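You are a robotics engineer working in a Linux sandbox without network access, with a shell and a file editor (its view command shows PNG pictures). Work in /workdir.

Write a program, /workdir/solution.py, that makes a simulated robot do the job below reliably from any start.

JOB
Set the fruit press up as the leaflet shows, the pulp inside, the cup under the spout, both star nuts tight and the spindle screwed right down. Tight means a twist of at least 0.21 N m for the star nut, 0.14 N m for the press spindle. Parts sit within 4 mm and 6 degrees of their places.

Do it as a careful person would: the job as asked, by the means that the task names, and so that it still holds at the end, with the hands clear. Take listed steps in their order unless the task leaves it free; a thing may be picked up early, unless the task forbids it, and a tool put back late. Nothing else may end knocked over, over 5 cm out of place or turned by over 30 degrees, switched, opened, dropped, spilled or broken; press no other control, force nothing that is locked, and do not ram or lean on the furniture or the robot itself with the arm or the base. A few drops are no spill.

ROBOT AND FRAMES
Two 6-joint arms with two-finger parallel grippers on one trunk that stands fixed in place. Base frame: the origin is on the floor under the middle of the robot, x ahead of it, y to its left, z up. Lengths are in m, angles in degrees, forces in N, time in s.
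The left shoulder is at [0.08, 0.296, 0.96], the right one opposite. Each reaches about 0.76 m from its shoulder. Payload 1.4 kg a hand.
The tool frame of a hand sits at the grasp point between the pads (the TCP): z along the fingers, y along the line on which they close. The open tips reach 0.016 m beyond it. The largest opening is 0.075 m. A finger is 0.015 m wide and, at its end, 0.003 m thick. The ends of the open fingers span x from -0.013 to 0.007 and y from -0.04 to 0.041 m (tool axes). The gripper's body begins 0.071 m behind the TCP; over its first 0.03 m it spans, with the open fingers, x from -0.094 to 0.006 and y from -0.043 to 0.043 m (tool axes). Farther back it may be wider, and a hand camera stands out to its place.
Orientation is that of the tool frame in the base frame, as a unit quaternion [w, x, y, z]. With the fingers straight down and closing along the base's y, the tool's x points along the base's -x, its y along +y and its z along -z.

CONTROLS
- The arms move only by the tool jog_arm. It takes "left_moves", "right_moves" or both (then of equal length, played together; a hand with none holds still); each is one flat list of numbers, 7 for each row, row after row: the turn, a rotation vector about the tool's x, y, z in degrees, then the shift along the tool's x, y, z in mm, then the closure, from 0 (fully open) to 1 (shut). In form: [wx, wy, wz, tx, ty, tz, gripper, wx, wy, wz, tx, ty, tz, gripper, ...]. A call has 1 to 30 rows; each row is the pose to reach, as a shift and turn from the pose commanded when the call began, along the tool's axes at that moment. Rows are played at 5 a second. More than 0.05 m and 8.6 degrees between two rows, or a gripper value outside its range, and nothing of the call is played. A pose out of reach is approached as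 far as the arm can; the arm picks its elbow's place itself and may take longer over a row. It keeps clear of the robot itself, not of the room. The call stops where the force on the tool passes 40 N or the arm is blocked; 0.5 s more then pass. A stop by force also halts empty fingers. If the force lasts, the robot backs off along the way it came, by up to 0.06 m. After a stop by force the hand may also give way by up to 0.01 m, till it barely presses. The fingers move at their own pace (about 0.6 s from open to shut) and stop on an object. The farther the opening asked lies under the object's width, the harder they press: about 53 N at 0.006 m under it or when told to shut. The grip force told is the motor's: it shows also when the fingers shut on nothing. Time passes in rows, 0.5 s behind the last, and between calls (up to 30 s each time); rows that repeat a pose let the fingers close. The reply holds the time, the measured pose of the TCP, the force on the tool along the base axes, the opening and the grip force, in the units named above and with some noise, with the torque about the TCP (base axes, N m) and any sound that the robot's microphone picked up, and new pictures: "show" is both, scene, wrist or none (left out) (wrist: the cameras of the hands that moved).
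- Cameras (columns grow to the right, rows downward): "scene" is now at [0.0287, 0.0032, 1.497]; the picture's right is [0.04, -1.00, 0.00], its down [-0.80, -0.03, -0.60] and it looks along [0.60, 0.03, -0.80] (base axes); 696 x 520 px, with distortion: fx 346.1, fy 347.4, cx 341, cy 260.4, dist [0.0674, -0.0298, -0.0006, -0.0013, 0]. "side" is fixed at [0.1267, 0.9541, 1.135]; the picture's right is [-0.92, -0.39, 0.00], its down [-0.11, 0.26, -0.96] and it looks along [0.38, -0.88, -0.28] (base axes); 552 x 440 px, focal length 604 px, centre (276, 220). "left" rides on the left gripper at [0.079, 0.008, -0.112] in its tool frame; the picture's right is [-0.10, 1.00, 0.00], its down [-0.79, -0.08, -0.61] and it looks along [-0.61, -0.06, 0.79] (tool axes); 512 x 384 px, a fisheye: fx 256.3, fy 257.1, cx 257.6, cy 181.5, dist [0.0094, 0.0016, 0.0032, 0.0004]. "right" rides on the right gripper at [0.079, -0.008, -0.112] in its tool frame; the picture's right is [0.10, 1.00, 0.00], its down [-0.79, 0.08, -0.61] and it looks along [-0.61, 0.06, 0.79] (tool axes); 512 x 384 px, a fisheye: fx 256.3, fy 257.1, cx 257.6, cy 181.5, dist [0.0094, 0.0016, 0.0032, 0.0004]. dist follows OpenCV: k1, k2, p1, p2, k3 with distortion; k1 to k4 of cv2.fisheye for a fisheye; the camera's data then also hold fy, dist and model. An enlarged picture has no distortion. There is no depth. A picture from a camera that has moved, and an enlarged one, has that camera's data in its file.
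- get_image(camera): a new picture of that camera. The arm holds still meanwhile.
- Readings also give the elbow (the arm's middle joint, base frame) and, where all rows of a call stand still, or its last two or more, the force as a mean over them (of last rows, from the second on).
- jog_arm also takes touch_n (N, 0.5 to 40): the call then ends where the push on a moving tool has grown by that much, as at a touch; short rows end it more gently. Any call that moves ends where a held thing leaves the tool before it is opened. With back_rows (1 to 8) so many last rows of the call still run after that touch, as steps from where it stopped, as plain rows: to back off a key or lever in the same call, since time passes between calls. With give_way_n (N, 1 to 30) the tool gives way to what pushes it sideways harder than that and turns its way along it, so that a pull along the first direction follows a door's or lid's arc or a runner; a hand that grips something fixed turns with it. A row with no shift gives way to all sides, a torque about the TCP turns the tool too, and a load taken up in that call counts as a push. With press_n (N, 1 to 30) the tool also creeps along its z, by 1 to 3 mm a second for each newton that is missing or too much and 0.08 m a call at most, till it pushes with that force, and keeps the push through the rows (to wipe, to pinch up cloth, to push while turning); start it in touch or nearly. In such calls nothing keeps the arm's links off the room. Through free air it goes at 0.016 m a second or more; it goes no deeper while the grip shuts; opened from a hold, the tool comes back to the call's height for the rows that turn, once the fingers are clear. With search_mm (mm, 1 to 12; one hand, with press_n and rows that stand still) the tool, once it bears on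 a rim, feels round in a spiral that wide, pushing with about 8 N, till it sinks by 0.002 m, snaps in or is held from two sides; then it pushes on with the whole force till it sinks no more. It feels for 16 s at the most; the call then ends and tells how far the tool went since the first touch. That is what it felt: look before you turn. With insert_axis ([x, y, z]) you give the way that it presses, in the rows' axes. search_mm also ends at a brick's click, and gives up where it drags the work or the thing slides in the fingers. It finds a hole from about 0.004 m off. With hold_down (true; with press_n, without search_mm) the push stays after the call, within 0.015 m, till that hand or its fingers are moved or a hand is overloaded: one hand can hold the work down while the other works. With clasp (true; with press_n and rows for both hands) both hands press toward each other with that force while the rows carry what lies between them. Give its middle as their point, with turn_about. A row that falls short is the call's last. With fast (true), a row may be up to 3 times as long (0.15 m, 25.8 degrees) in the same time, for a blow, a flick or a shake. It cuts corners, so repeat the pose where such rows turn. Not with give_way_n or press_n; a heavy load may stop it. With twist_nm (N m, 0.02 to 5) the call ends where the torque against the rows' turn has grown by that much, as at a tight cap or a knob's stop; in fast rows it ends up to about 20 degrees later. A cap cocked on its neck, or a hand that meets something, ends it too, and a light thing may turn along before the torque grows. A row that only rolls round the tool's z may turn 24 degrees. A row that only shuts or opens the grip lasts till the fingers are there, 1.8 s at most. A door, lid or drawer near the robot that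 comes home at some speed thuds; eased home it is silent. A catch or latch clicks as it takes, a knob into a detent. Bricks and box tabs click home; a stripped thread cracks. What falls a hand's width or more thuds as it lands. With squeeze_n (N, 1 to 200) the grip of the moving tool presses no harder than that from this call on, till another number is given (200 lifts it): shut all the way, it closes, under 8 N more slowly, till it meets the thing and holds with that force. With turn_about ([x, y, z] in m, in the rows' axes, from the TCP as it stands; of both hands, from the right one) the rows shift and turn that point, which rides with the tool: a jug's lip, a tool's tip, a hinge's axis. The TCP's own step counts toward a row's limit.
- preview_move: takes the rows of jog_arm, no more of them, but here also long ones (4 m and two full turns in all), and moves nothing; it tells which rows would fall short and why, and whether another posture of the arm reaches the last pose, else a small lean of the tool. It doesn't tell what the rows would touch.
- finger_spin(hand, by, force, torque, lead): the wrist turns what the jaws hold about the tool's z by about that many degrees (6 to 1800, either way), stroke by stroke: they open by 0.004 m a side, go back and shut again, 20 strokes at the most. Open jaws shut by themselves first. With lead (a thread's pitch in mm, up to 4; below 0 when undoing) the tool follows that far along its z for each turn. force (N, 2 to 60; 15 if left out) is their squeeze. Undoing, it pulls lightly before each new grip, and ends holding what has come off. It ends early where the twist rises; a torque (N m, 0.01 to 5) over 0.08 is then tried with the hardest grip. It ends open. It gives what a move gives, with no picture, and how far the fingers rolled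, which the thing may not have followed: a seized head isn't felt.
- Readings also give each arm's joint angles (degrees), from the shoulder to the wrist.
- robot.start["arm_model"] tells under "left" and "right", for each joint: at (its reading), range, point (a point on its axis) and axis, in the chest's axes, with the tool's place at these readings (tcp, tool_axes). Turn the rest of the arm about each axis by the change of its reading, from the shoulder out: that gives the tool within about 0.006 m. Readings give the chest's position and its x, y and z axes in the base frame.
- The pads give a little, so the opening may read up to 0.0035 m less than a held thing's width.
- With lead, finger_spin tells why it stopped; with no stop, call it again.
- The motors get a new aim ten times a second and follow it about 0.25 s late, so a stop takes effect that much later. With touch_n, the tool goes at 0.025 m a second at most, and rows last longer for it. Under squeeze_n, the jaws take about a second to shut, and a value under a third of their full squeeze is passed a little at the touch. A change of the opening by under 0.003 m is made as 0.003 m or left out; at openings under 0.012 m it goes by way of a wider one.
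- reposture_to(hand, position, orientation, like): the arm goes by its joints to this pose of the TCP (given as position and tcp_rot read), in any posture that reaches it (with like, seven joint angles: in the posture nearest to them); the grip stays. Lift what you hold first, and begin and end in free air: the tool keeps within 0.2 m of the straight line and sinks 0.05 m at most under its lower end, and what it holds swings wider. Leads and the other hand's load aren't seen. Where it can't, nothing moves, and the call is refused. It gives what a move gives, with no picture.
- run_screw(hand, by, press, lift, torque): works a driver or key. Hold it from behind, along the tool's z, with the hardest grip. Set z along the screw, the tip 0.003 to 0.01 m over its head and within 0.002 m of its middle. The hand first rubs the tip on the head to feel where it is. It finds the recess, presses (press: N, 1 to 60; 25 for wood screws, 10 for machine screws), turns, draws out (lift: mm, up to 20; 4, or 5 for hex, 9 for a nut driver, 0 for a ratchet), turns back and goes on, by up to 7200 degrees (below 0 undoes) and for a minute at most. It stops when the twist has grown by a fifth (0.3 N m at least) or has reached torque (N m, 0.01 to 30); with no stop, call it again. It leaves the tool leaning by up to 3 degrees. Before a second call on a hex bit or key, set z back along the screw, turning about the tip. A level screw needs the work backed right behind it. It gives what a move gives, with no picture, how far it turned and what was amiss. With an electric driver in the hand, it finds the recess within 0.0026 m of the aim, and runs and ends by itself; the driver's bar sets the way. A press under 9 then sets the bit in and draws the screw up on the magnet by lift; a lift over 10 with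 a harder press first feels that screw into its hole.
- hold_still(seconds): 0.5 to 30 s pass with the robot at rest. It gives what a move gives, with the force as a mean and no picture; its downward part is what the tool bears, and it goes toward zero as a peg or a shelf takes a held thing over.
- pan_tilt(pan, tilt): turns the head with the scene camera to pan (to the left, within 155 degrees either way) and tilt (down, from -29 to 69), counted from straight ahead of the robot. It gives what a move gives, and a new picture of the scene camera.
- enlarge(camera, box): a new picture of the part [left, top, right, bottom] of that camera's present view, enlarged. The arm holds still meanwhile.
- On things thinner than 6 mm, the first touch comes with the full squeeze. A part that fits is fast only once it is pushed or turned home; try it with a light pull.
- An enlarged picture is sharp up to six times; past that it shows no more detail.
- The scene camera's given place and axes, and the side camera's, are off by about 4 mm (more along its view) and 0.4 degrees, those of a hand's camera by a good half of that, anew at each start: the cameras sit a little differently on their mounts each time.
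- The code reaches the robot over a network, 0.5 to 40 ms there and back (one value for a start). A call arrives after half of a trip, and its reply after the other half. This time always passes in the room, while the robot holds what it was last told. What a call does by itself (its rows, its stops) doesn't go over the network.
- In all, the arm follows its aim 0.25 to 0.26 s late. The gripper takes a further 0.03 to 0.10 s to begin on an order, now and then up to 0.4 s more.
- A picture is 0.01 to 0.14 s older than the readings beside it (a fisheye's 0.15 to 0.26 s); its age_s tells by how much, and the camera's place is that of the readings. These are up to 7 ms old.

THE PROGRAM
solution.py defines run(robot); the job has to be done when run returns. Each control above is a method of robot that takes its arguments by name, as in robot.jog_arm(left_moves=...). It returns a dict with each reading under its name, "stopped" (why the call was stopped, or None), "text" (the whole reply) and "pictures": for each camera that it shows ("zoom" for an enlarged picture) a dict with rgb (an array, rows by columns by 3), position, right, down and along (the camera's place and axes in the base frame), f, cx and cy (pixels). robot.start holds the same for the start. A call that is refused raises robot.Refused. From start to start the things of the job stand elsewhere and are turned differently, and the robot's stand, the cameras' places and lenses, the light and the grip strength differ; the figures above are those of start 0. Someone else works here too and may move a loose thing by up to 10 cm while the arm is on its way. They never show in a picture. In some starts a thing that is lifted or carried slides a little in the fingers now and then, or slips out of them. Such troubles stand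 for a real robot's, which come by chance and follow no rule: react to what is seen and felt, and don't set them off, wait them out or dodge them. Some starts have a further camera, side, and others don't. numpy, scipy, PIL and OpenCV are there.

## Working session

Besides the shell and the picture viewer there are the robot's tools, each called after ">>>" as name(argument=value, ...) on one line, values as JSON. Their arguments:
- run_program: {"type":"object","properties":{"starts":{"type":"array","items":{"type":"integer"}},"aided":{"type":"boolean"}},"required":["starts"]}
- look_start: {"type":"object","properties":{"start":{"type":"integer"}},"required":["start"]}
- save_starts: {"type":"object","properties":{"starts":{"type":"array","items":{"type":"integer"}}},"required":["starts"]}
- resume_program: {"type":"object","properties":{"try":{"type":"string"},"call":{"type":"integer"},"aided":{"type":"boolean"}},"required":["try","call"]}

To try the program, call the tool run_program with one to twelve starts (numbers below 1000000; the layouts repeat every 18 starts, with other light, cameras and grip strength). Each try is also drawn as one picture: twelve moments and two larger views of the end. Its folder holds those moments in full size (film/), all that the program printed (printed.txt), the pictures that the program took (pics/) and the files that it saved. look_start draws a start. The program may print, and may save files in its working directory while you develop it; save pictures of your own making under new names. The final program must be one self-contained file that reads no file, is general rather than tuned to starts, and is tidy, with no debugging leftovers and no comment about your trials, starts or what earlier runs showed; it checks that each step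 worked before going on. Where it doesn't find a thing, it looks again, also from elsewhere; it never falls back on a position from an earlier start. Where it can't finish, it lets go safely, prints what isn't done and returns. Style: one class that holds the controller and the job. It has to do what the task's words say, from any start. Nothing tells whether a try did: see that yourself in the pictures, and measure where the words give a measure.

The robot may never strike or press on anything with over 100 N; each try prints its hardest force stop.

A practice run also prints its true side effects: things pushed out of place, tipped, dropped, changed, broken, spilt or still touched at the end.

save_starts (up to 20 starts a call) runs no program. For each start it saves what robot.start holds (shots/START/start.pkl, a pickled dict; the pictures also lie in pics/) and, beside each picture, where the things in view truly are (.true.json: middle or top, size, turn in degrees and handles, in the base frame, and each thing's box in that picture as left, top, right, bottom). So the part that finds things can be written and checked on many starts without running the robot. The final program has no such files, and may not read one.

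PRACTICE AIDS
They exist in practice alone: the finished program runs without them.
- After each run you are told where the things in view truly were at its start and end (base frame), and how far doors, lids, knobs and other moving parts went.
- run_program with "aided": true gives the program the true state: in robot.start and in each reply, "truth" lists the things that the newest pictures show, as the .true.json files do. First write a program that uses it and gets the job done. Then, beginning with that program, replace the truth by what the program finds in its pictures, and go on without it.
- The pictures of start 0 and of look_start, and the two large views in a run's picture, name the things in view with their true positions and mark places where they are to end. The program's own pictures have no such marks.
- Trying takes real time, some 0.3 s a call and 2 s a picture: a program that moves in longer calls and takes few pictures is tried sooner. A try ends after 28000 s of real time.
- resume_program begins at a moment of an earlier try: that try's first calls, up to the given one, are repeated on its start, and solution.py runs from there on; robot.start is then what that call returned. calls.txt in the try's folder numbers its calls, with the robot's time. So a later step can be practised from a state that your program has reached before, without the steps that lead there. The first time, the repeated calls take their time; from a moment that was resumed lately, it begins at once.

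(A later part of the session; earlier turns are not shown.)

View /workdir/tmp/m.png

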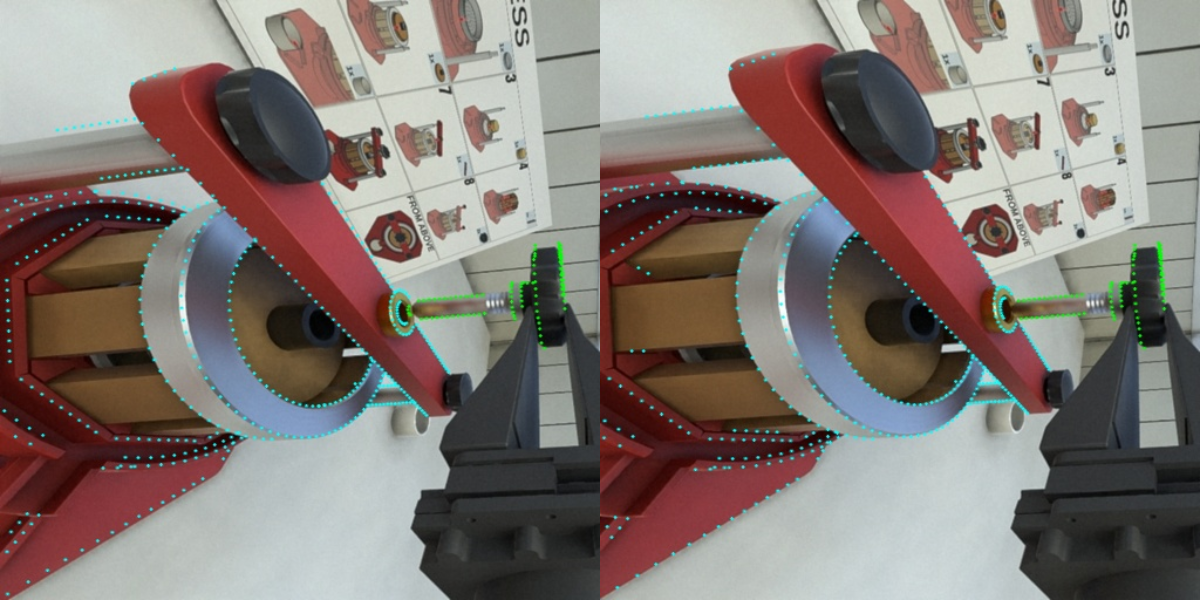

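```bash
cd /workdir && ls && wc -l src/*.py
```

```text
__pycache__
build.sh
dev.py
dev2.py
devlib.py
old
pics
press.py
runs
shots
solution.py
src
start0
survey
tmp
  112 src/a_frames.py
  158 src/b_shapes.py
  108 src/b_z_arm.py
  196 src/c_parts.py
  252 src/d_pictures.py
  365 src/f_core.py
  218 src/g_see.py
  121 src/h_plan.py
  183 src/i_handle.py
   99 src/j_screw.py
  101 src/k_job.py
 1913 total
```

```bash
cd /workdir && cat src/a_*.py src/b_*.py src/c_*.py
```

```text
"""Sets up the fruit press as its leaflet shows.

The parts are found by colour and measured by fitting their edges to the pictures. The press base serves as
the landmark on which both arms and all cameras are calibrated. Grips and paths are chosen for reach and clearance.
"""
import functools
import itertools
import math

import cv2
import numpy as np
from scipy.spatial.transform import Rotation

MM = 0.001
UP = np.array([0.0, 0.0, 1.0])


# ---------------------------------------------------------------- frames

def frame(p=(0, 0, 0), R=None):
    T = np.eye(4)
    T[:3, 3] = p
    if R is not None:
        T[:3, :3] = R
    return T


def rot(w):
    return cv2.Rodrigues(np.asarray(w, float))[0]


def rotvec(R):
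    return Rotation.from_matrix(R[:3, :3]).as_rotvec()


def turns(axis, a):
    """Rotations by the angles a (radians) about one of the three axes."""
    R = np.zeros(np.shape(a) + (3, 3))
    i, j = (axis + 1) % 3, (axis + 2) % 3
    R[..., axis, axis] = 1
    R[..., i, i] = R[..., j, j] = np.cos(a)
    R[..., j, i] = np.sin(a)
    R[..., i, j] = -np.sin(a)
    return R


def spun(axis, deg):
    return frame(R=turns(axis, math.radians(deg)))


def flat(x, y, z, yaw=0.0):
    return frame((x, y, z)) @ spun(2, yaw)


def shift(x=0.0, y=0.0, z=0.0):
    """A frame shifted by so many millimetres."""
    return frame(np.array([x, y, z]) * MM)


def raised(T, mm):
    return shift(z=mm) @ T


def inv(T):
    return frame(-T[:3, :3].T @ T[:3, 3], T[:3, :3].T)


def apply(T, P):
    return np.asarray(P, float) @ T[:3, :3].T + T[:3, 3]


def nudged(T, x):
    """T shifted by x[:3] and turned about its own origin by x[3:], both in the outer axes."""
    return frame(T[:3, 3] + x[:3], rot(x[3:]) @ T[:3, :3])


def gap_to(A, B):
    """The nudge that takes A to B."""
    return np.r_[B[:3, 3] - A[:3, 3], rotvec(B[:3, :3] @ A[:3, :3].T)]


def unit(v):
    v = np.asarray(v, float)
    return v / np.maximum(np.linalg.norm(v, axis=-1, keepdims=True), 1e-12)


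def norm(v):
    return float(np.linalg.norm(v))


def heading(v):
    return math.degrees(math.atan2(v[1], v[0]))


def wrap(deg, period=360.0):
    return (deg + period / 2) % period - period / 2


def lean(T):
    return math.degrees(math.acos(min(1.0, max(-1.0, T[2, 2]))))


def spread(mm, deg):
    """A nudge from one value or three for the shift and for the turn."""
    return np.r_[np.ones(3) * mm * MM, np.radians(np.ones(3) * deg)]


def doubt(mm, deg, T=np.eye(4), lever=(0, 0, 0)):
    """The covariance of a nudge, from standard deviations along the axes of T, for a frame that lies lever from the pivot."""
    A = np.kron(np.eye(2), T[:3, :3]) * spread(mm, deg)
    A[:3] += np.cross(A[3:].T, lever).T
    return A @ A.T


# ---------------------------------------------------------------- shapes (drawn in mm)

ANY, LIGHT, RED, DARK, WOOD, BROWN, GREY = range(7)
TINTS = np.array([[0, 0, 0], [.6, .2, .2], [1, -.5, -.5], [-.33, -.33, -.33], [.1, .9, -1], [-.2, -.4, -.4], [-.5, -.3, -.1]],
                 np.float32)
# How far a colour seen (column) stands for the colour expected (row).
LIKENESS = np.eye(7)
LIKENESS[BROWN, [WOOD, DARK]], LIKENESS[WOOD, BROWN], LIKENESS[DARK, GREY], LIKENESS[GREY, DARK] = 0.6, 0.5, 0.3, 0.3


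def edge_rows(P, tangent, side, tint, faces=None):
    """Edge samples: place, tangent, the side with more of the tint, the tint, and two face normals.

    An edge with face normals counts only where it is an outline, with just one of the two faces in view.
    """
    columns = (np.asarray(P) * MM, tangent, side, [tint]) + (faces or (np.zeros(3), np.zeros(3)))
    return np.hstack([np.broadcast_to(c, (len(P), np.shape(c)[-1])) for c in columns])


def line(a, b, side, tint, faces=None, step=4.0):
    a, b = np.array(a, float), np.array(b, float)
    n = max(2, round(norm(b - a) / step))
    return edge_rows(a + (b - a) * ((np.arange(n) + 0.5) / n)[:, None], unit(b - a), unit(side), tint, faces)


def sides(corners, z):
    """Ends and outward normal of each side of a level polygon whose corners run anticlockwise."""
    C = np.c_[np.array(corners, float), np.full(len(corners), z)]
    return [(a, b, np.cross(unit(b - a), UP)) for a, b in zip(C, np.roll(C, -1, 0))]


def outline(corners, z, tint, inward=1, trim=1.5):
    return np.vstack([line(a + trim * unit(b - a), b - trim * unit(b - a), -inward * n, tint) for a, b, n in sides(corners, z)])


def slab(corners, z0, z1, tint, trim=1.5, step=4.0):
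    """The outline edges of an upright prism."""
    out = []
    for z, cap in ((z0, -UP), (z1, UP)):
        out += [line(a + trim * unit(b - a), b - trim * unit(b - a), -n - cap, tint, (n, cap), step) for a, b, n in sides(corners, z)]
    walls = sides(corners, z0)
    if z1 - z0 > 4 * trim:
        out += [line(b + trim * UP, b + (z1 - z0 - trim) * UP, -n - m, tint, (n, m), step)
                for (_, b, n), (_, _, m) in zip(walls, walls[1:] + walls[:1])]
    return np.vstack(out)


def around(r, z, at=(0, 0), n=12):
    a = np.arange(n) * 2 * math.pi / n
    return np.c_[at[0] + r * np.cos(a), at[1] + r * np.sin(a), np.full(n, z)]


def circle(r, z, tint, side=(-1, 0), at=(0, 0), cap=0):
    """A level circle; side is (outward, upward). With cap it is a cylinder's upper (1) or lower (-1) outline."""
    n = int(np.clip(1.6 * r, 24, 90))
    out = around(1, 0, n=n)
    if cap:
        return edge_rows(around(r, z, at, n), np.cross(UP, out), -out - cap * UP, tint, (out, cap * UP))
    return edge_rows(around(r, z, at, n), np.cross(UP, out), out * side[0] + UP * side[1], tint)


def oblong(x0, x1, y0, y1):
    return [(x0, y0), (x1, y0), (x1, y1), (x0, y1)]


def decagon(apothem):
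    return around(apothem / math.cos(math.pi / 10), 0, n=10)[:, :2]


def points(xs, ys, zs):
    return np.array(list(itertools.product(xs, ys, zs)), float)


def tube(r, z0, z1, bore=0.0, at=(0, 0)):
    return "tube", np.array([at[0], at[1], bore, r, z0, z1]) * MM


def prism(corners, z0, z1):
    walls = [np.r_[n, n @ a * MM] for a, _, n in sides(corners, 0)]
    return "hull", np.vstack(walls + [[0, 0, 1, z1 * MM], [0, 0, -1, -z0 * MM]])


def shape(edges=(), barrels=(), solids=(), inside=(), outside=(), period=0, radius=0, rough=0.6, phases=(0,)):
    """A thing's model.

    barrels are upright cylinders (x, y, r, z0, z1, tint), whose outlines depend on the view; inside lists
    (colour, points) that the thing covers and outside points just clear of it; period is the turn after which it
    is the same to hold (0 if it is round), radius bounds it from its origin, rough tells how far it may miss the
    thing, and phases are the turns at which a fit has to begin if it is round but for its lobes.
    """
    return {"edges": np.vstack([np.zeros((0, 16)), *edges]), "barrels": list(barrels), "solids": list(solids),
            "inside": [(c, np.vstack(P) * MM) for c, *P in inside], "outside": np.vstack([np.zeros((0, 3)), *outside]) * MM,
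            "period": period, "radius": radius * MM, "rough": rough * MM, "phases": phases}


def joined(model, parts):
    """The model with the edges and solids of parts (model, frame) that sit level on it."""
    edges, solids = [model["edges"]], list(model["solids"])
    for part, T in parts:
        E = part["edges"].copy()
        for first in (0, 3, 6, 10, 13):
            E[:, first:first + 3] = E[:, first:first + 3] @ T[:3, :3].T + T[:3, 3] * (first == 0)
        edges.append(E)
        for kind, s in part["solids"]:
            if kind == "hull":
                solids.append((kind, np.c_[s[:, :3] @ T[:3, :3].T, s[:, 3] + s[:, :3] @ T[:3, :3].T @ T[:3, 3]]))
            else:
                solids.append((kind, np.r_[apply(T, [*s[:2], 0])[:2], s[2:4], s[4:] + T[2, 3]]))
    return dict(model, edges=np.vstack(edges), solids=solids)


def edges_from(model, eye):
    out = [model["edges"]]
    for x, y, r, z0, z1, tint in model["barrels"]:
        d = eye[:2] / MM - (x, y)
        half = math.degrees(math.acos(min(1.0, r / max(norm(d), 1e-6))))
        for s in (1, -1):
            e = spun(2, heading(d) + s * half)[:3, 0]
            out.append(line(e * r + [x, y, z0], e * r + [x, y, z1], -e, tint, step=3))
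    return np.vstack(out)


def hidden(solids, P, eye, skin=0.4 * MM):
    """Which of the points P lie behind one of the solids, each shrunk by skin, as seen from eye."""
    D = eye - P
    out = np.zeros(len(P), bool)
    for kind, s in solids:
        if kind == "hull":
            rate = D @ s[:, :3].T
            t = (s[:, 3] - skin - P @ s[:, :3].T) / np.where(np.abs(rate) < 1e-9, 1e-9, rate)
            enter = np.where(rate <= -1e-9, t, 0).max(1).clip(0)
            out |= enter < np.where(rate > -1e-9, t, 1).min(1).clip(None, 1)
        else:
            dz = np.where(np.abs(D[:, 2]) < 1e-9, 1e-9, D[:, 2])
            ta, tb = (s[4] + skin - P[:, 2]) / dz, (s[5] - skin - P[:, 2]) / dz
            t0, t1 = np.minimum(ta, tb).clip(0), np.maximum(ta, tb).clip(None, 1)
            q, d = P[:, :2] - s[:2], D[:, :2]
            tm = np.clip(-(q * d).sum(1) / ((d * d).sum(1) + 1e-12), t0, np.maximum(t0, t1))
            r0, r1, rm = (np.hypot(*(q + d * t[:, None]).T) for t in (t0, t1, tm))
            out |= (t0 < t1) & (rm < s[3] - skin) & (np.maximum(r0, r1) > s[2] + skin)
    return out


def distance(solids, P):
    """Distance from the points P to the nearest of the solids, negative inside."""
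    out = np.full(len(P), np.inf)
    for kind, s in solids:
        if kind == "hull":
            d = (P @ s[:, :3].T - s[:, 3]).max(1)
        else:
            r = np.hypot(P[:, 0] - s[0], P[:, 1] - s[1])
            across = np.maximum(r - s[3], s[2] - r) if s[2] else r - s[3]
            along = np.maximum(s[4] - P[:, 2], P[:, 2] - s[5])
            d = np.hypot(across.clip(0), along.clip(0)) + np.maximum(across, along).clip(None, 0)
        out = np.minimum(out, d)
    return out


# ---------------------------------------------------------------- arm geometry

HANDS = ("left", "right")
SIDE = {"left": 1, "right": -1}
UPPER_ARM, FOREARM, WRIST = 0.264, math.hypot(0.245, 0.06), 0.074
FOREARM_KINK = math.atan2(0.06, 0.245)
TCP_FROM_WRIST = np.array([0.044, 0.0, 0.1663])
TOOL_AXES = np.array([[0.0, 0, 1], [0, 1, 0], [-1, 0, 0]])
JOINT_LOW = np.radians([-148, -88, 22, -88, -88, -118])
JOINT_HIGH = np.radians([148, 118, 175, 88, 88, 118])
JOINT_STIFFNESS = np.array([80.0, 80, 80, 10, 10, 10])
JOINT_FRICTION = np.radians([0.28, 1.15, 0.95, 0.75, 0.75, 0.58])
JOINT_SCATTER = np.radians([0.08, 0.2, 0.25, 0.2, 0.13, 0.13])


def chain(shoulder, q):
    """Tool frames for joint angles q (..., 6), with a point on each joint's axis and its direction."""
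    q = np.asarray(q, float)
    R1 = turns(2, q[..., 0])
    fore = q[..., 1] + q[..., 2] - math.pi / 2
    R4 = R1 @ turns(1, fore + q[..., 3])
    R5 = R4 @ turns(2, q[..., 4])
    p2 = shoulder + 0.02 * R1[..., 0]
    p3 = p2 + UPPER_ARM * (R1 @ turns(1, q[..., 1]))[..., 2]
    p4 = p3 + FOREARM * (R1 @ turns(1, fore - FOREARM_KINK))[..., 0]
    p5 = p4 + WRIST * R4[..., 0]
    T = np.zeros(q.shape[:-1] + (4, 4))
    T[..., :3, :3] = R5 @ turns(0, q[..., 5]) @ TOOL_AXES
    T[..., :3, 3] = p5 + T[..., :3, :3] @ TCP_FROM_WRIST
    T[..., 3, 3] = 1
    points = np.stack([p2 * 0 + shoulder, p2, p3, p4, p5, p5], -2)
    return T, points, np.stack([R1[..., 2], R1[..., 1], R1[..., 1], R1[..., 1], R4[..., 2], R5[..., 0]], -2)


def joints_for(shoulder, T):
    """Joint angles that bring the tool to the frames T (..., 4, 4); a frame out of reach straightens the elbow."""
    w = T[..., :3, 3] - T[..., :3, :3] @ TCP_FROM_WRIST - shoulder
    q1 = np.arctan2(w[..., 1], w[..., 0])
    M = turns(2, -q1) @ T[..., :3, :3] @ TOOL_AXES.T
    pitch = np.arctan2(-M[..., 2, 0], M[..., 0, 0])
    r = np.hypot(w[..., 0], w[..., 1]) - 0.02 - WRIST * np.cos(pitch)
    z = w[..., 2] + WRIST * np.sin(pitch)
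    bend = np.arccos(np.clip((r * r + z * z - UPPER_ARM ** 2 - FOREARM ** 2) / (2 * UPPER_ARM * FOREARM), -1, 1))
    q2 = np.arctan2(r, z) - np.arctan2(FOREARM * np.sin(bend), UPPER_ARM + FOREARM * np.cos(bend))
    q3 = bend + FOREARM_KINK
    q4 = (pitch - q2 - q3 + 1.5 * math.pi) % (2 * math.pi) - math.pi
    return np.stack([q1, q2, q3, q4, np.arcsin(M[..., 1, 0].clip(-1, 1)), np.arctan2(-M[..., 1, 2], M[..., 1, 1])], -1)


def joint_room(q):
    """Degrees left to the nearest joint limit."""
    return np.degrees(np.minimum(q - JOINT_LOW, JOINT_HIGH - q).min(-1))


def hand_frame(p, yaw, tilt=0.0):
    """The tool at p with level jaws, its fingers tilted from straight down toward the heading yaw."""
    return frame(p) @ spun(2, yaw) @ spun(1, 180 - tilt)


def jacobian(shoulder, q, point):
    """How a point that rides with the tool is nudged by each joint."""
    _, P, axes = chain(shoulder, q)
    return np.vstack([np.cross(axes, point - P).T, axes.T])


# ---------------------------------------------------------------- the gripper (tool frame, mm)

FULL_OPENING = 75.0
# Along a finger: z, the x of its two edges, its thickness.
FINGER = np.array([[16, -8, 4, 3], [8, -13, 6, 5], [0, -17, 6, 7.5], [-20, -30, 6, 15], [-40, -46, 6, 23], [-58, -70, 6, 27], [-71, -94, 6, 27]])


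@functools.lru_cache(maxsize=None)
def hand_spheres(side, opening):
    """Spheres (x, y, z, radius) in metres that cover the hand; those away from the fingertips include a margin."""
    out = []
    for z in (16, 12, 8, 4, 0, -5, -10, -16, -23, -31, -40, -49, -58, -66):
        x0, x1, thickness = (np.interp(-z, -FINGER[:, 0], FINGER[:, k]) for k in (1, 2, 3))
        r = min(thickness / 2, 7.0)
        for x in np.linspace(x0 + r, x1 - r, math.ceil((x1 - x0) / (1.2 * r + 2))):
            out += [(x, s * (opening / 2 + y), z, r + max(0, -z - 30) / 12) for s in (1, -1) for y in {r, thickness - r}]
    out += [(x, y, -81, 16) for x in np.linspace(-83, -5, 6) for y in np.linspace(-32, 32, 5)]
    out += [(-44, 0, z, 36) for z in (-115, -140, -165)] + [(-80, 0, -112, 20)]
    out += [(x, 8 * side, -122, 11) for x in range(0, 80, 12)] + [(86, 8 * side, -121, 19)]
    return np.array(out) * MM


def hand_solids(opening):
    """The fingers and the gripper's body, as they hide things from a camera."""
    solids = [prism(oblong(-94, 6, -70, 70), -190, -62)]
    for s, (near, far) in itertools.product((1, -1), ((0, 2), (2, 4), (4, 6))):
        (z0, x0, _, t0), (z1, x1, _, t1) = FINGER[near], FINGER[far]
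        back, outer = unit([z1 - z0, 0, x0 - x1]), unit([0, s * (z0 - z1), t1 - t0])
        planes = [[0, 0, 1, z0], [0, 0, -1, -z1], [1, 0, 0, 6], [0, -s, 0, -opening / 2], [*back, back @ [x0, 0, z0]],
                  [*outer, outer @ [0, s * (opening / 2 + t0), z0]]]
        solids.append(("hull", np.array(planes) * [1, 1, 1, MM]))
    return solids


def arm_spheres(shoulder, Q, spheres):
    """For each posture in Q the centres of the hand's spheres, the wrist's and the forearm's, and their radii."""
    T, P, axes = chain(shoulder, Q)
    links = [P[:, 4] + 0.07 * axes[:, 4], P[:, 4] + 0.035 * axes[:, 4], (P[:, 3] + P[:, 4]) / 2]
    links += [P[:, 3] + t * (P[:, 2] - P[:, 3]) for t in (0, 0.2, 0.4)]
    centres = np.einsum("qij,nj->qni", T[:, :3, :3], spheres[:, :3]) + T[:, None, :3, 3]
    return np.concatenate([centres, np.stack(links, 1)], 1), np.r_[spheres[:, 3], np.full(len(links), 0.05)]


# ---------------------------------------------------------------- the parts (mm)

POST_Y, POST_SHOULDER, STUD_TOP = 86.4, 168.0, 197.0
RING_TOP, SLOT_RADIUS, WELL_FLOOR = 69.3, 50.7, 52.0
STAVE_WIDTH, STAVE_THICKNESS, STAVE_LENGTH = 24.0, 9.0, 90.0
RACK_POCKETS = [shift(x, y, 6) for y in (-26, 26) for x in (-72, -36, 0, 36, 72)]
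RACK_TOP, BLOCK_TOP = 25.0, 48.0
SPINDLE_THREAD, SPINDLE_COLLAR, KNOB_BOTTOM, KNOB_TOP, KNOB_RADIUS = 41.7, 57.0, 70.0, 83.0, 26.0


def base_shape():
    foot = [(-74, -60), (-46, -104), (46, -104), (134, -34), (134, 34), (46, 104), (-46, 104), (-74, 60)]
    edges = [slab(foot, 0, 4.6, RED, 6, 6), circle(72, 64.7, ANY)[3:-2], circle(68, 64.7, LIGHT, (1, 0))[3:-2],
             circle(72, 47.3, LIGHT, (0, 1))[3:-2], outline(decagon(42.4), RING_TOP, LIGHT, -1, 2),
             outline(decagon(59.6), RING_TOP, LIGHT, 1, 2), outline(oblong(71.3, 74.3, -16, 16), 12.9, LIGHT, 1, 1)]
    edges += [outline(np.array(oblong(46, 55.5, -12.4, 12.4)) @ spun(2, 18 + 36 * k)[:2, :2].T, RING_TOP, LIGHT, -1, 2)
              for k in range(10)]
    solids = [prism(foot, 0, 4.6), tube(72, 47.3, WELL_FLOOR), tube(72, 47.3, 64.7, 68), tube(59.6, 47.3, RING_TOP, 44),
              prism(oblong(60, 90, -10, 10), 47.3, 63), tube(24, 0, 47.3)]
    barrels = []
    for s in (1, -1):
        at, rail = (0, s * POST_Y), oblong(84, 124, s * 29 - 2, s * 29 + 2)
        edges += [circle(7, POST_SHOULDER, ANY, at=at)[::2], circle(3.3, STUD_TOP, ANY, at=at)[::2], outline(rail, 12.9, LIGHT, 1, 1)]
        barrels += [(*at, 7, 120, 160, ANY), (*at, 4, 176, 192, ANY)]
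        solids += [tube(7, 0, POST_SHOULDER, 0, at), tube(4, 0, STUD_TOP, 0, at), tube(11, 0, 20, 0, at), prism(rail, 0, 12.9)]
    rim = np.vstack([np.linspace(a, b, 5)[:-1] for a, b, _ in sides(foot, 3)])
    return shape(edges, barrels, solids, [(RED, around(64, 62), rim * [0.92, 0.92, 1])], [rim * [1.09, 1.09, 1]], 360, 220)


def stave_shape():
    section = oblong(-STAVE_WIDTH / 2, STAVE_WIDTH / 2, -STAVE_THICKNESS / 2, STAVE_THICKNESS / 2)
    edges = slab(section, 0, STAVE_LENGTH, WOOD, 2.5, 2.5)
    ends = np.abs(edges[:, 5]) < 0.5
    edges[ends, :3] -= 0.9 * MM * edges[ends, 10:13]
    return shape([edges, outline(oblong(-11, 11, -3.6, 3.6), STAVE_LENGTH, ANY, trim=1)], [], [prism(section, 0, STAVE_LENGTH)],
                 [(WOOD, points([0, -8, 8], [0], [45, 8, 26, 64, 82]))],
                 [points([-19, 19], [0], [15, 45, 75]), points([0], [0], [-8, 98])], 180, 92)


def rack_shape(filled):
    """The rack with a stave in each of the pockets listed."""
    body, stave = oblong(-96.2, 96.2, -46, 46), stave_shape()
    edges, solids = [slab(body, 0, RACK_TOP, BROWN, 3, 5)], [prism(body, 0, RACK_TOP)]
    inside = [(BROWN, points([-90, 90], [0, -38, 38], [20]), points([-54, -18, 18, 54], [-40, 40], [20]))]
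    for k in filled:
        x, y, z = RACK_POCKETS[k][:3, 3] / MM
        edges.append(stave["edges"][(stave["edges"][:, 2] > 0.08) | (stave["edges"][:, 2] > 0.02) & (np.arange(len(stave["edges"])) % 3 == 0)] + np.r_[RACK_POCKETS[k][:3, 3], np.zeros(13)])
        solids.append(prism(oblong(x - 12, x + 12, y - 4.5, y + 4.5), z, z + STAVE_LENGTH))
        inside.append((WOOD, points([x], [y], [55, 88])))
    return shape(edges, [], solids, inside, [points([-110, 110], [-30, 0, 30], [12]), points([-70, 0, 70], [-58, 58], [12])], 360, 150)


def spindle_shape():
    middle, neck = (KNOB_BOTTOM + KNOB_TOP) / 2, SPINDLE_COLLAR + 5
    star = around(1, 0, n=48)[:, :2] * (24.2 + 3.7 * np.abs(np.sin(np.arange(48) * math.pi / 6)) ** 3)[:, None]
    knob = [edge_rows([(a + b) / 2], unit(b - a), unit(-n - cap), DARK, (n, cap))
            for z, cap in ((KNOB_BOTTOM + 0.7, -UP), (KNOB_TOP - 0.7, UP)) for a, b, n in sides(star, z)]
    knob += [edge_rows([(a + b) / 2], unit(b - a), -n, ANY) for a, b, n in sides(star * 0.955, KNOB_TOP)]
    return shape([*knob, circle(2.5, 0, ANY, cap=-1)[::3], circle(10, SPINDLE_COLLAR, ANY, cap=-1), circle(10, neck, ANY)],
                 [(0, 0, 4.9, 4, SPINDLE_THREAD, ANY), (0, 0, 9, neck + 1, KNOB_BOTTOM - 1, DARK)],
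                 [tube(4.9, 0, SPINDLE_COLLAR), tube(9.3, SPINDLE_COLLAR, KNOB_BOTTOM), tube(KNOB_RADIUS, KNOB_BOTTOM, KNOB_TOP - 1)],
                 [(DARK, points([0], [0], [middle]), around(20, KNOB_BOTTOM + 3), around(20, KNOB_TOP - 3)),
                  (GREY, points([0], [0], [6, 16, 26, 36, 46]))],
                 [points([0], [-34, 34], [middle]), points([0], [-26, 26], [KNOB_BOTTOM - 14, KNOB_TOP + 12])], 0, 88, 0.7, (0, 15, 30))


def beam_shape():
    bar = oblong(-102, 102, -15, 15)
    edges = [slab(bar, 0, 16, RED, 5), circle(12, 24, WOOD), circle(6.1, 24, WOOD, (1, 0))]
    edges += [circle(4.4, 16, LIGHT, (1, 0), (s * POST_Y, 0)) for s in (1, -1)]
    return shape(edges, [], [prism(bar, 0, 16), tube(12, 0, 24)],
                 [(RED, points([-30, 30, -60, 60, -96, 96], [-10, 10], [14])), (WOOD, around(9, 24, n=4))],
                 [points([-80, -30, 30, 80], [-26, 26], [8]), points([-113, 113], [-8, 8], [8])], 180, 106)


def block_shape():
    body = oblong(-28, 28, -28, 28)
    return shape([slab(body, 0, BLOCK_TOP, BROWN), circle(6.4, BLOCK_TOP, LIGHT, (1, 0))], [], [prism(body, 0, BLOCK_TOP)],
                 [(BROWN, points([-22, 22], [-22, 22], [BLOCK_TOP - 3, 4]), around(14, BLOCK_TOP, n=4))], [around(48, 26)], 90, 68)


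SHAPES = {
    "base": base_shape(), "stave": stave_shape(), "spindle": spindle_shape(), "beam": beam_shape(), "block": block_shape(),
    "rack": rack_shape([]),
    "strainer": shape([circle(40.9, 18, ANY), circle(37.8, 18, ANY), circle(41.4, 0, ANY, cap=-1), circle(32, 4, ANY)], [],
                      [tube(41.5, 0, 18, 37.5), tube(41.5, 0, 4)],
                      [(GREY, around(12, 4, n=6), around(26, 5), around(37, 12))], [around(53, 9)], 0, 46),
    "parcel": shape([circle(26.5, 53, ANY, cap=1), circle(25.5, 0, ANY, cap=-1)], [(0, 0, 29.3, 14, 44, ANY)], [tube(29.5, 0, 54)],
                    [(WOOD, points([0], [0], [54, 42]), around(23, 52), around(23, 4))], [around(50, 27)], 0, 62, 3.0),
    "hoop": shape([circle(62.5, 16, ANY), circle(47, 16, ANY), circle(62.5, 0, GREY, cap=-1), circle(47, 12.5, ANY)], [],
                  [tube(62.5, 0, 16, 58.5), tube(62.5, 12.5, 16, 47)],
                  [(GREY, around(52, 16, n=18), around(59, 16, n=18))], [around(25, 8), around(74, 8)], 0, 66),
    "plate": shape([circle(44.5, 13, WOOD, cap=1), circle(44.5, 0, WOOD, cap=-1), circle(12.8, 34, ANY), circle(8.7, 34, ANY),
                    circle(12.8, 13, DARK, cap=-1)], [(0, 0, 12.8, 15, 32, DARK)], [tube(44.5, 0, 13), tube(12.8, 0, 34)],
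                   [(WOOD, around(39, 12, n=16)), (DARK, around(6, 30, n=6))], [around(55, 6)], 0, 48),
    "cup": shape([circle(26, 38.6, ANY, cap=1), circle(23, 38.9, ANY), circle(25.7, 0.5, ANY, cap=-1), circle(23, 3, ANY)],
                 [(0, 0, 26, 4, 35, ANY)], [tube(26, 0, 39.4, 23), tube(26, 0, 3)],
                 [(GREY, points([0], [0], [40]), around(9, 40, n=6), around(18, 40))], [around(44, 20)], 0, 48),
    "nut": shape([circle(14.4, 15.4, ANY), circle(14.4, 15.4, DARK, cap=1), circle(12.3, 15.4, ANY), circle(14.3, 5.4, DARK, cap=-1),
                  circle(9.7, 0, DARK, cap=-1)], [(0, 0, 14.4, 6.5, 14.5, DARK)], [tube(14.4, 5.4, 15.4), tube(9.7, 0, 15.4)],
                 [(DARK, points([0], [0], [10]), around(11.5, 10, n=12))], [around(24, 9), around(31, 9)], 0, 23, 0.35),
}


# The least score, of 2 at best, at which a search believes in a thing; small dark or grey things have lookalikes.
BELIEF = {"cup": 1.55, "nut": 1.5, "stave": 1.35}


def kind_of(name):
    return name.rstrip("0123456789")


def on_side(height, length):
    return shift(z=height) @ spun(0, 90) @ shift(z=-length / 2)


# How things lie on the table: as they are laid out, and as they may after a fall. The spindle rests on its tip and its knob.
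SPINDLE_SLOPE = math.degrees(math.atan2(KNOB_RADIUS - 4.9, KNOB_BOTTOM - 3))
RESTS = {"spindle": [spun(1, SPINDLE_SLOPE - 90) @ shift(KNOB_RADIUS, 0, -KNOB_BOTTOM)],
         "stave": [np.eye(4), on_side(STAVE_THICKNESS / 2, STAVE_LENGTH)],
         "parcel": [np.eye(4), on_side(29.3, 54)], "cup": [np.eye(4), on_side(26, 39.4)]}
END_OVER_END = shift(z=STAVE_LENGTH) @ spun(0, 180)


# ---------------------------------------------------------------- how the parts are held and where they go

PAD = np.array([-2.0, 0.0, 10.0])


def grips(point, yaws, tilts, width, opening, cost=0.0, roll=0.0, wobble=0.8):
    """Ways to hold a thing with the pads' ends at a point of it.

    Each has the tool's frame in the thing's, the jaws' widths, and by how many degrees the thing may rock between the pads.
    """
    return [{"pose": shift(*point) @ spun(0, roll) @ hand_frame((0, 0, 0), yaw, tilt) @ shift(*-PAD), "width": width,
             "opening": opening, "cost": cost + (tilt / 100) ** 2, "wobble": wobble} for yaw in yaws for tilt in tilts]


def wall_grips(radius, z, width, opening, cost=0.0, flare=0.0):
    return [g for s in (1, -1) for g in grips((0, s * radius, z), [0], TILTS, width, opening, cost, -s * flare, 2.5)]


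TILTS = range(-24, 73, 6)
GRIPS = {
    "strainer": wall_grips(38.3, 16.5, 7.5, 18, flare=10),
    "parcel": grips((0, 0, 34), [0], TILTS, 59, 75),
    "stave": (grips((0, 0, 72), [0], TILTS, 9, 19) + grips((0, 0, 79), [0], TILTS, 9, 17, 0.3)
              + grips((0, 0, 76), [90], TILTS, 24, 30, 0.3) + grips((0, 0, 86), [90], TILTS, 24, 30, 0.7)),
    "hoop": wall_grips(54.7, 13, 15.5, 28),
    "plate": grips((0, 0, 24), [0], TILTS, 25.5, 40),
    "beam": (grips((0, 0, 10.5), [0], TILTS, 30, 46) + [g for x in (25, -25) for g in grips((x, 0, 10.5), [0], TILTS, 30, 46, 0.3)]
             + grips((0, 0, 26), [60, 90, 120], TILTS, 24, 38, 1.5)),
    "nut": grips((0, 0, 12.5), [0], TILTS, 29, 45),
    "spindle": (grips((0, 0, 75), [0], range(-24, 127, 6), 52, 68)
                + [dict(g, pose=g["pose"] @ spun(2, a), cost=1.2) for g in grips((-17, 0, 76.5), [0], [90], 13, 28) for a in (90, -90)]
                + grips((0, 0, 64), [0], range(30, 151, 12), 19, 34, 2.0)),
    "cup": grips((0, 0, 28), [0], TILTS, 52, 66) + wall_grips(24.5, 33, 3, 15, 0.5),
}
FALLEN_GRIPS = {"stave": grips((0, -4.5, 74), [90], range(42, 109, 6), 24, 38) + grips((0, 4.5, 74), [90], range(-72, -41, 6), 24, 38),
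                "parcel": grips((0, 0, 34), [0], range(-72, 109, 6), 59, 75),
                "cup": grips((0, 0, 26), [0], range(-72, 109, 6), 52, 66)}
SQUEEZE = {"parcel": 6, "cup": 15, "strainer": 25}
WEIGHT = {"beam": 1.5, "parcel": 1.2, "spindle": 0.8, "hoop": 0.8}


def seat(pose, entry, play, approaches, drops=(0,), slide=0.0):
    """A part's place on the base.

    entry is the height over it where the part meets its guide, and play the room that it has there. It comes by one
    of the approaches, each a list of shifts from its place, and may be let go at one of the heights drops. With slide
    it goes down so far out along x, and is then pushed in.
    """
    return {"pose": pose, "entry": entry, "play": play, "approaches": approaches, "drops": drops, "slide": slide}


def from_above(height):
    return [[(0, 0, height)]]


SLOT_FLOOR, PULP_FLOOR, BUSH_TOP = WELL_FLOOR, WELL_FLOOR + 3, POST_SHOULDER + 24
SLOTS = [seat(spun(2, 36 * k - 72) @ shift(0, SLOT_RADIUS, SLOT_FLOOR), RING_TOP - SLOT_FLOOR, 0.6, [[(0, 28, 36), (0, 0, 27)], [(0, 0, 100)]], (0, 6, 11))
         for k in range(10)]
STUDS = [seat(shift(0, s * POST_Y, STUD_TOP - 6), 6, 0.7, from_above(25)) for s in (1, -1)]
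SEATS = {
    "strainer": seat(shift(z=WELL_FLOOR), RING_TOP - WELL_FLOOR, 0.6, from_above(35), (10, 12.5)),
    "parcel": seat(shift(z=PULP_FLOOR), 15, 1.2, from_above(35)),
    "hoop": seat(shift(z=SLOT_FLOOR + STAVE_LENGTH - 12.5), 12.5, 0.7, from_above(30), (0, 4, 7)),
    "plate": seat(shift(z=PULP_FLOOR + 54), SLOT_FLOOR + STAVE_LENGTH + 3.5 - PULP_FLOOR - 54, 0.7, from_above(54), (0, 6)),
    "beam": seat(shift(z=POST_SHOULDER) @ spun(2, 90), STUD_TOP - POST_SHOULDER, 0.5, from_above(44), (0, 8)),
    "spindle": seat(shift(z=BUSH_TOP - SPINDLE_THREAD), SPINDLE_THREAD, 0.7, from_above(62), (0, 10)),
    "cup": seat(shift(100.5, 0, 4.6), 8.3, 1.0, [[(42, 0, 30)]], slide=27),
}
# The height at which a screwed part is right down, its pitch, and the twist that it is given (N m).
THREADS = {"nut": (POST_SHOULDER + 16, 1.25, 0.35), "spindle": (BUSH_TOP - SPINDLE_COLLAR, 2.0, 0.29)}
```

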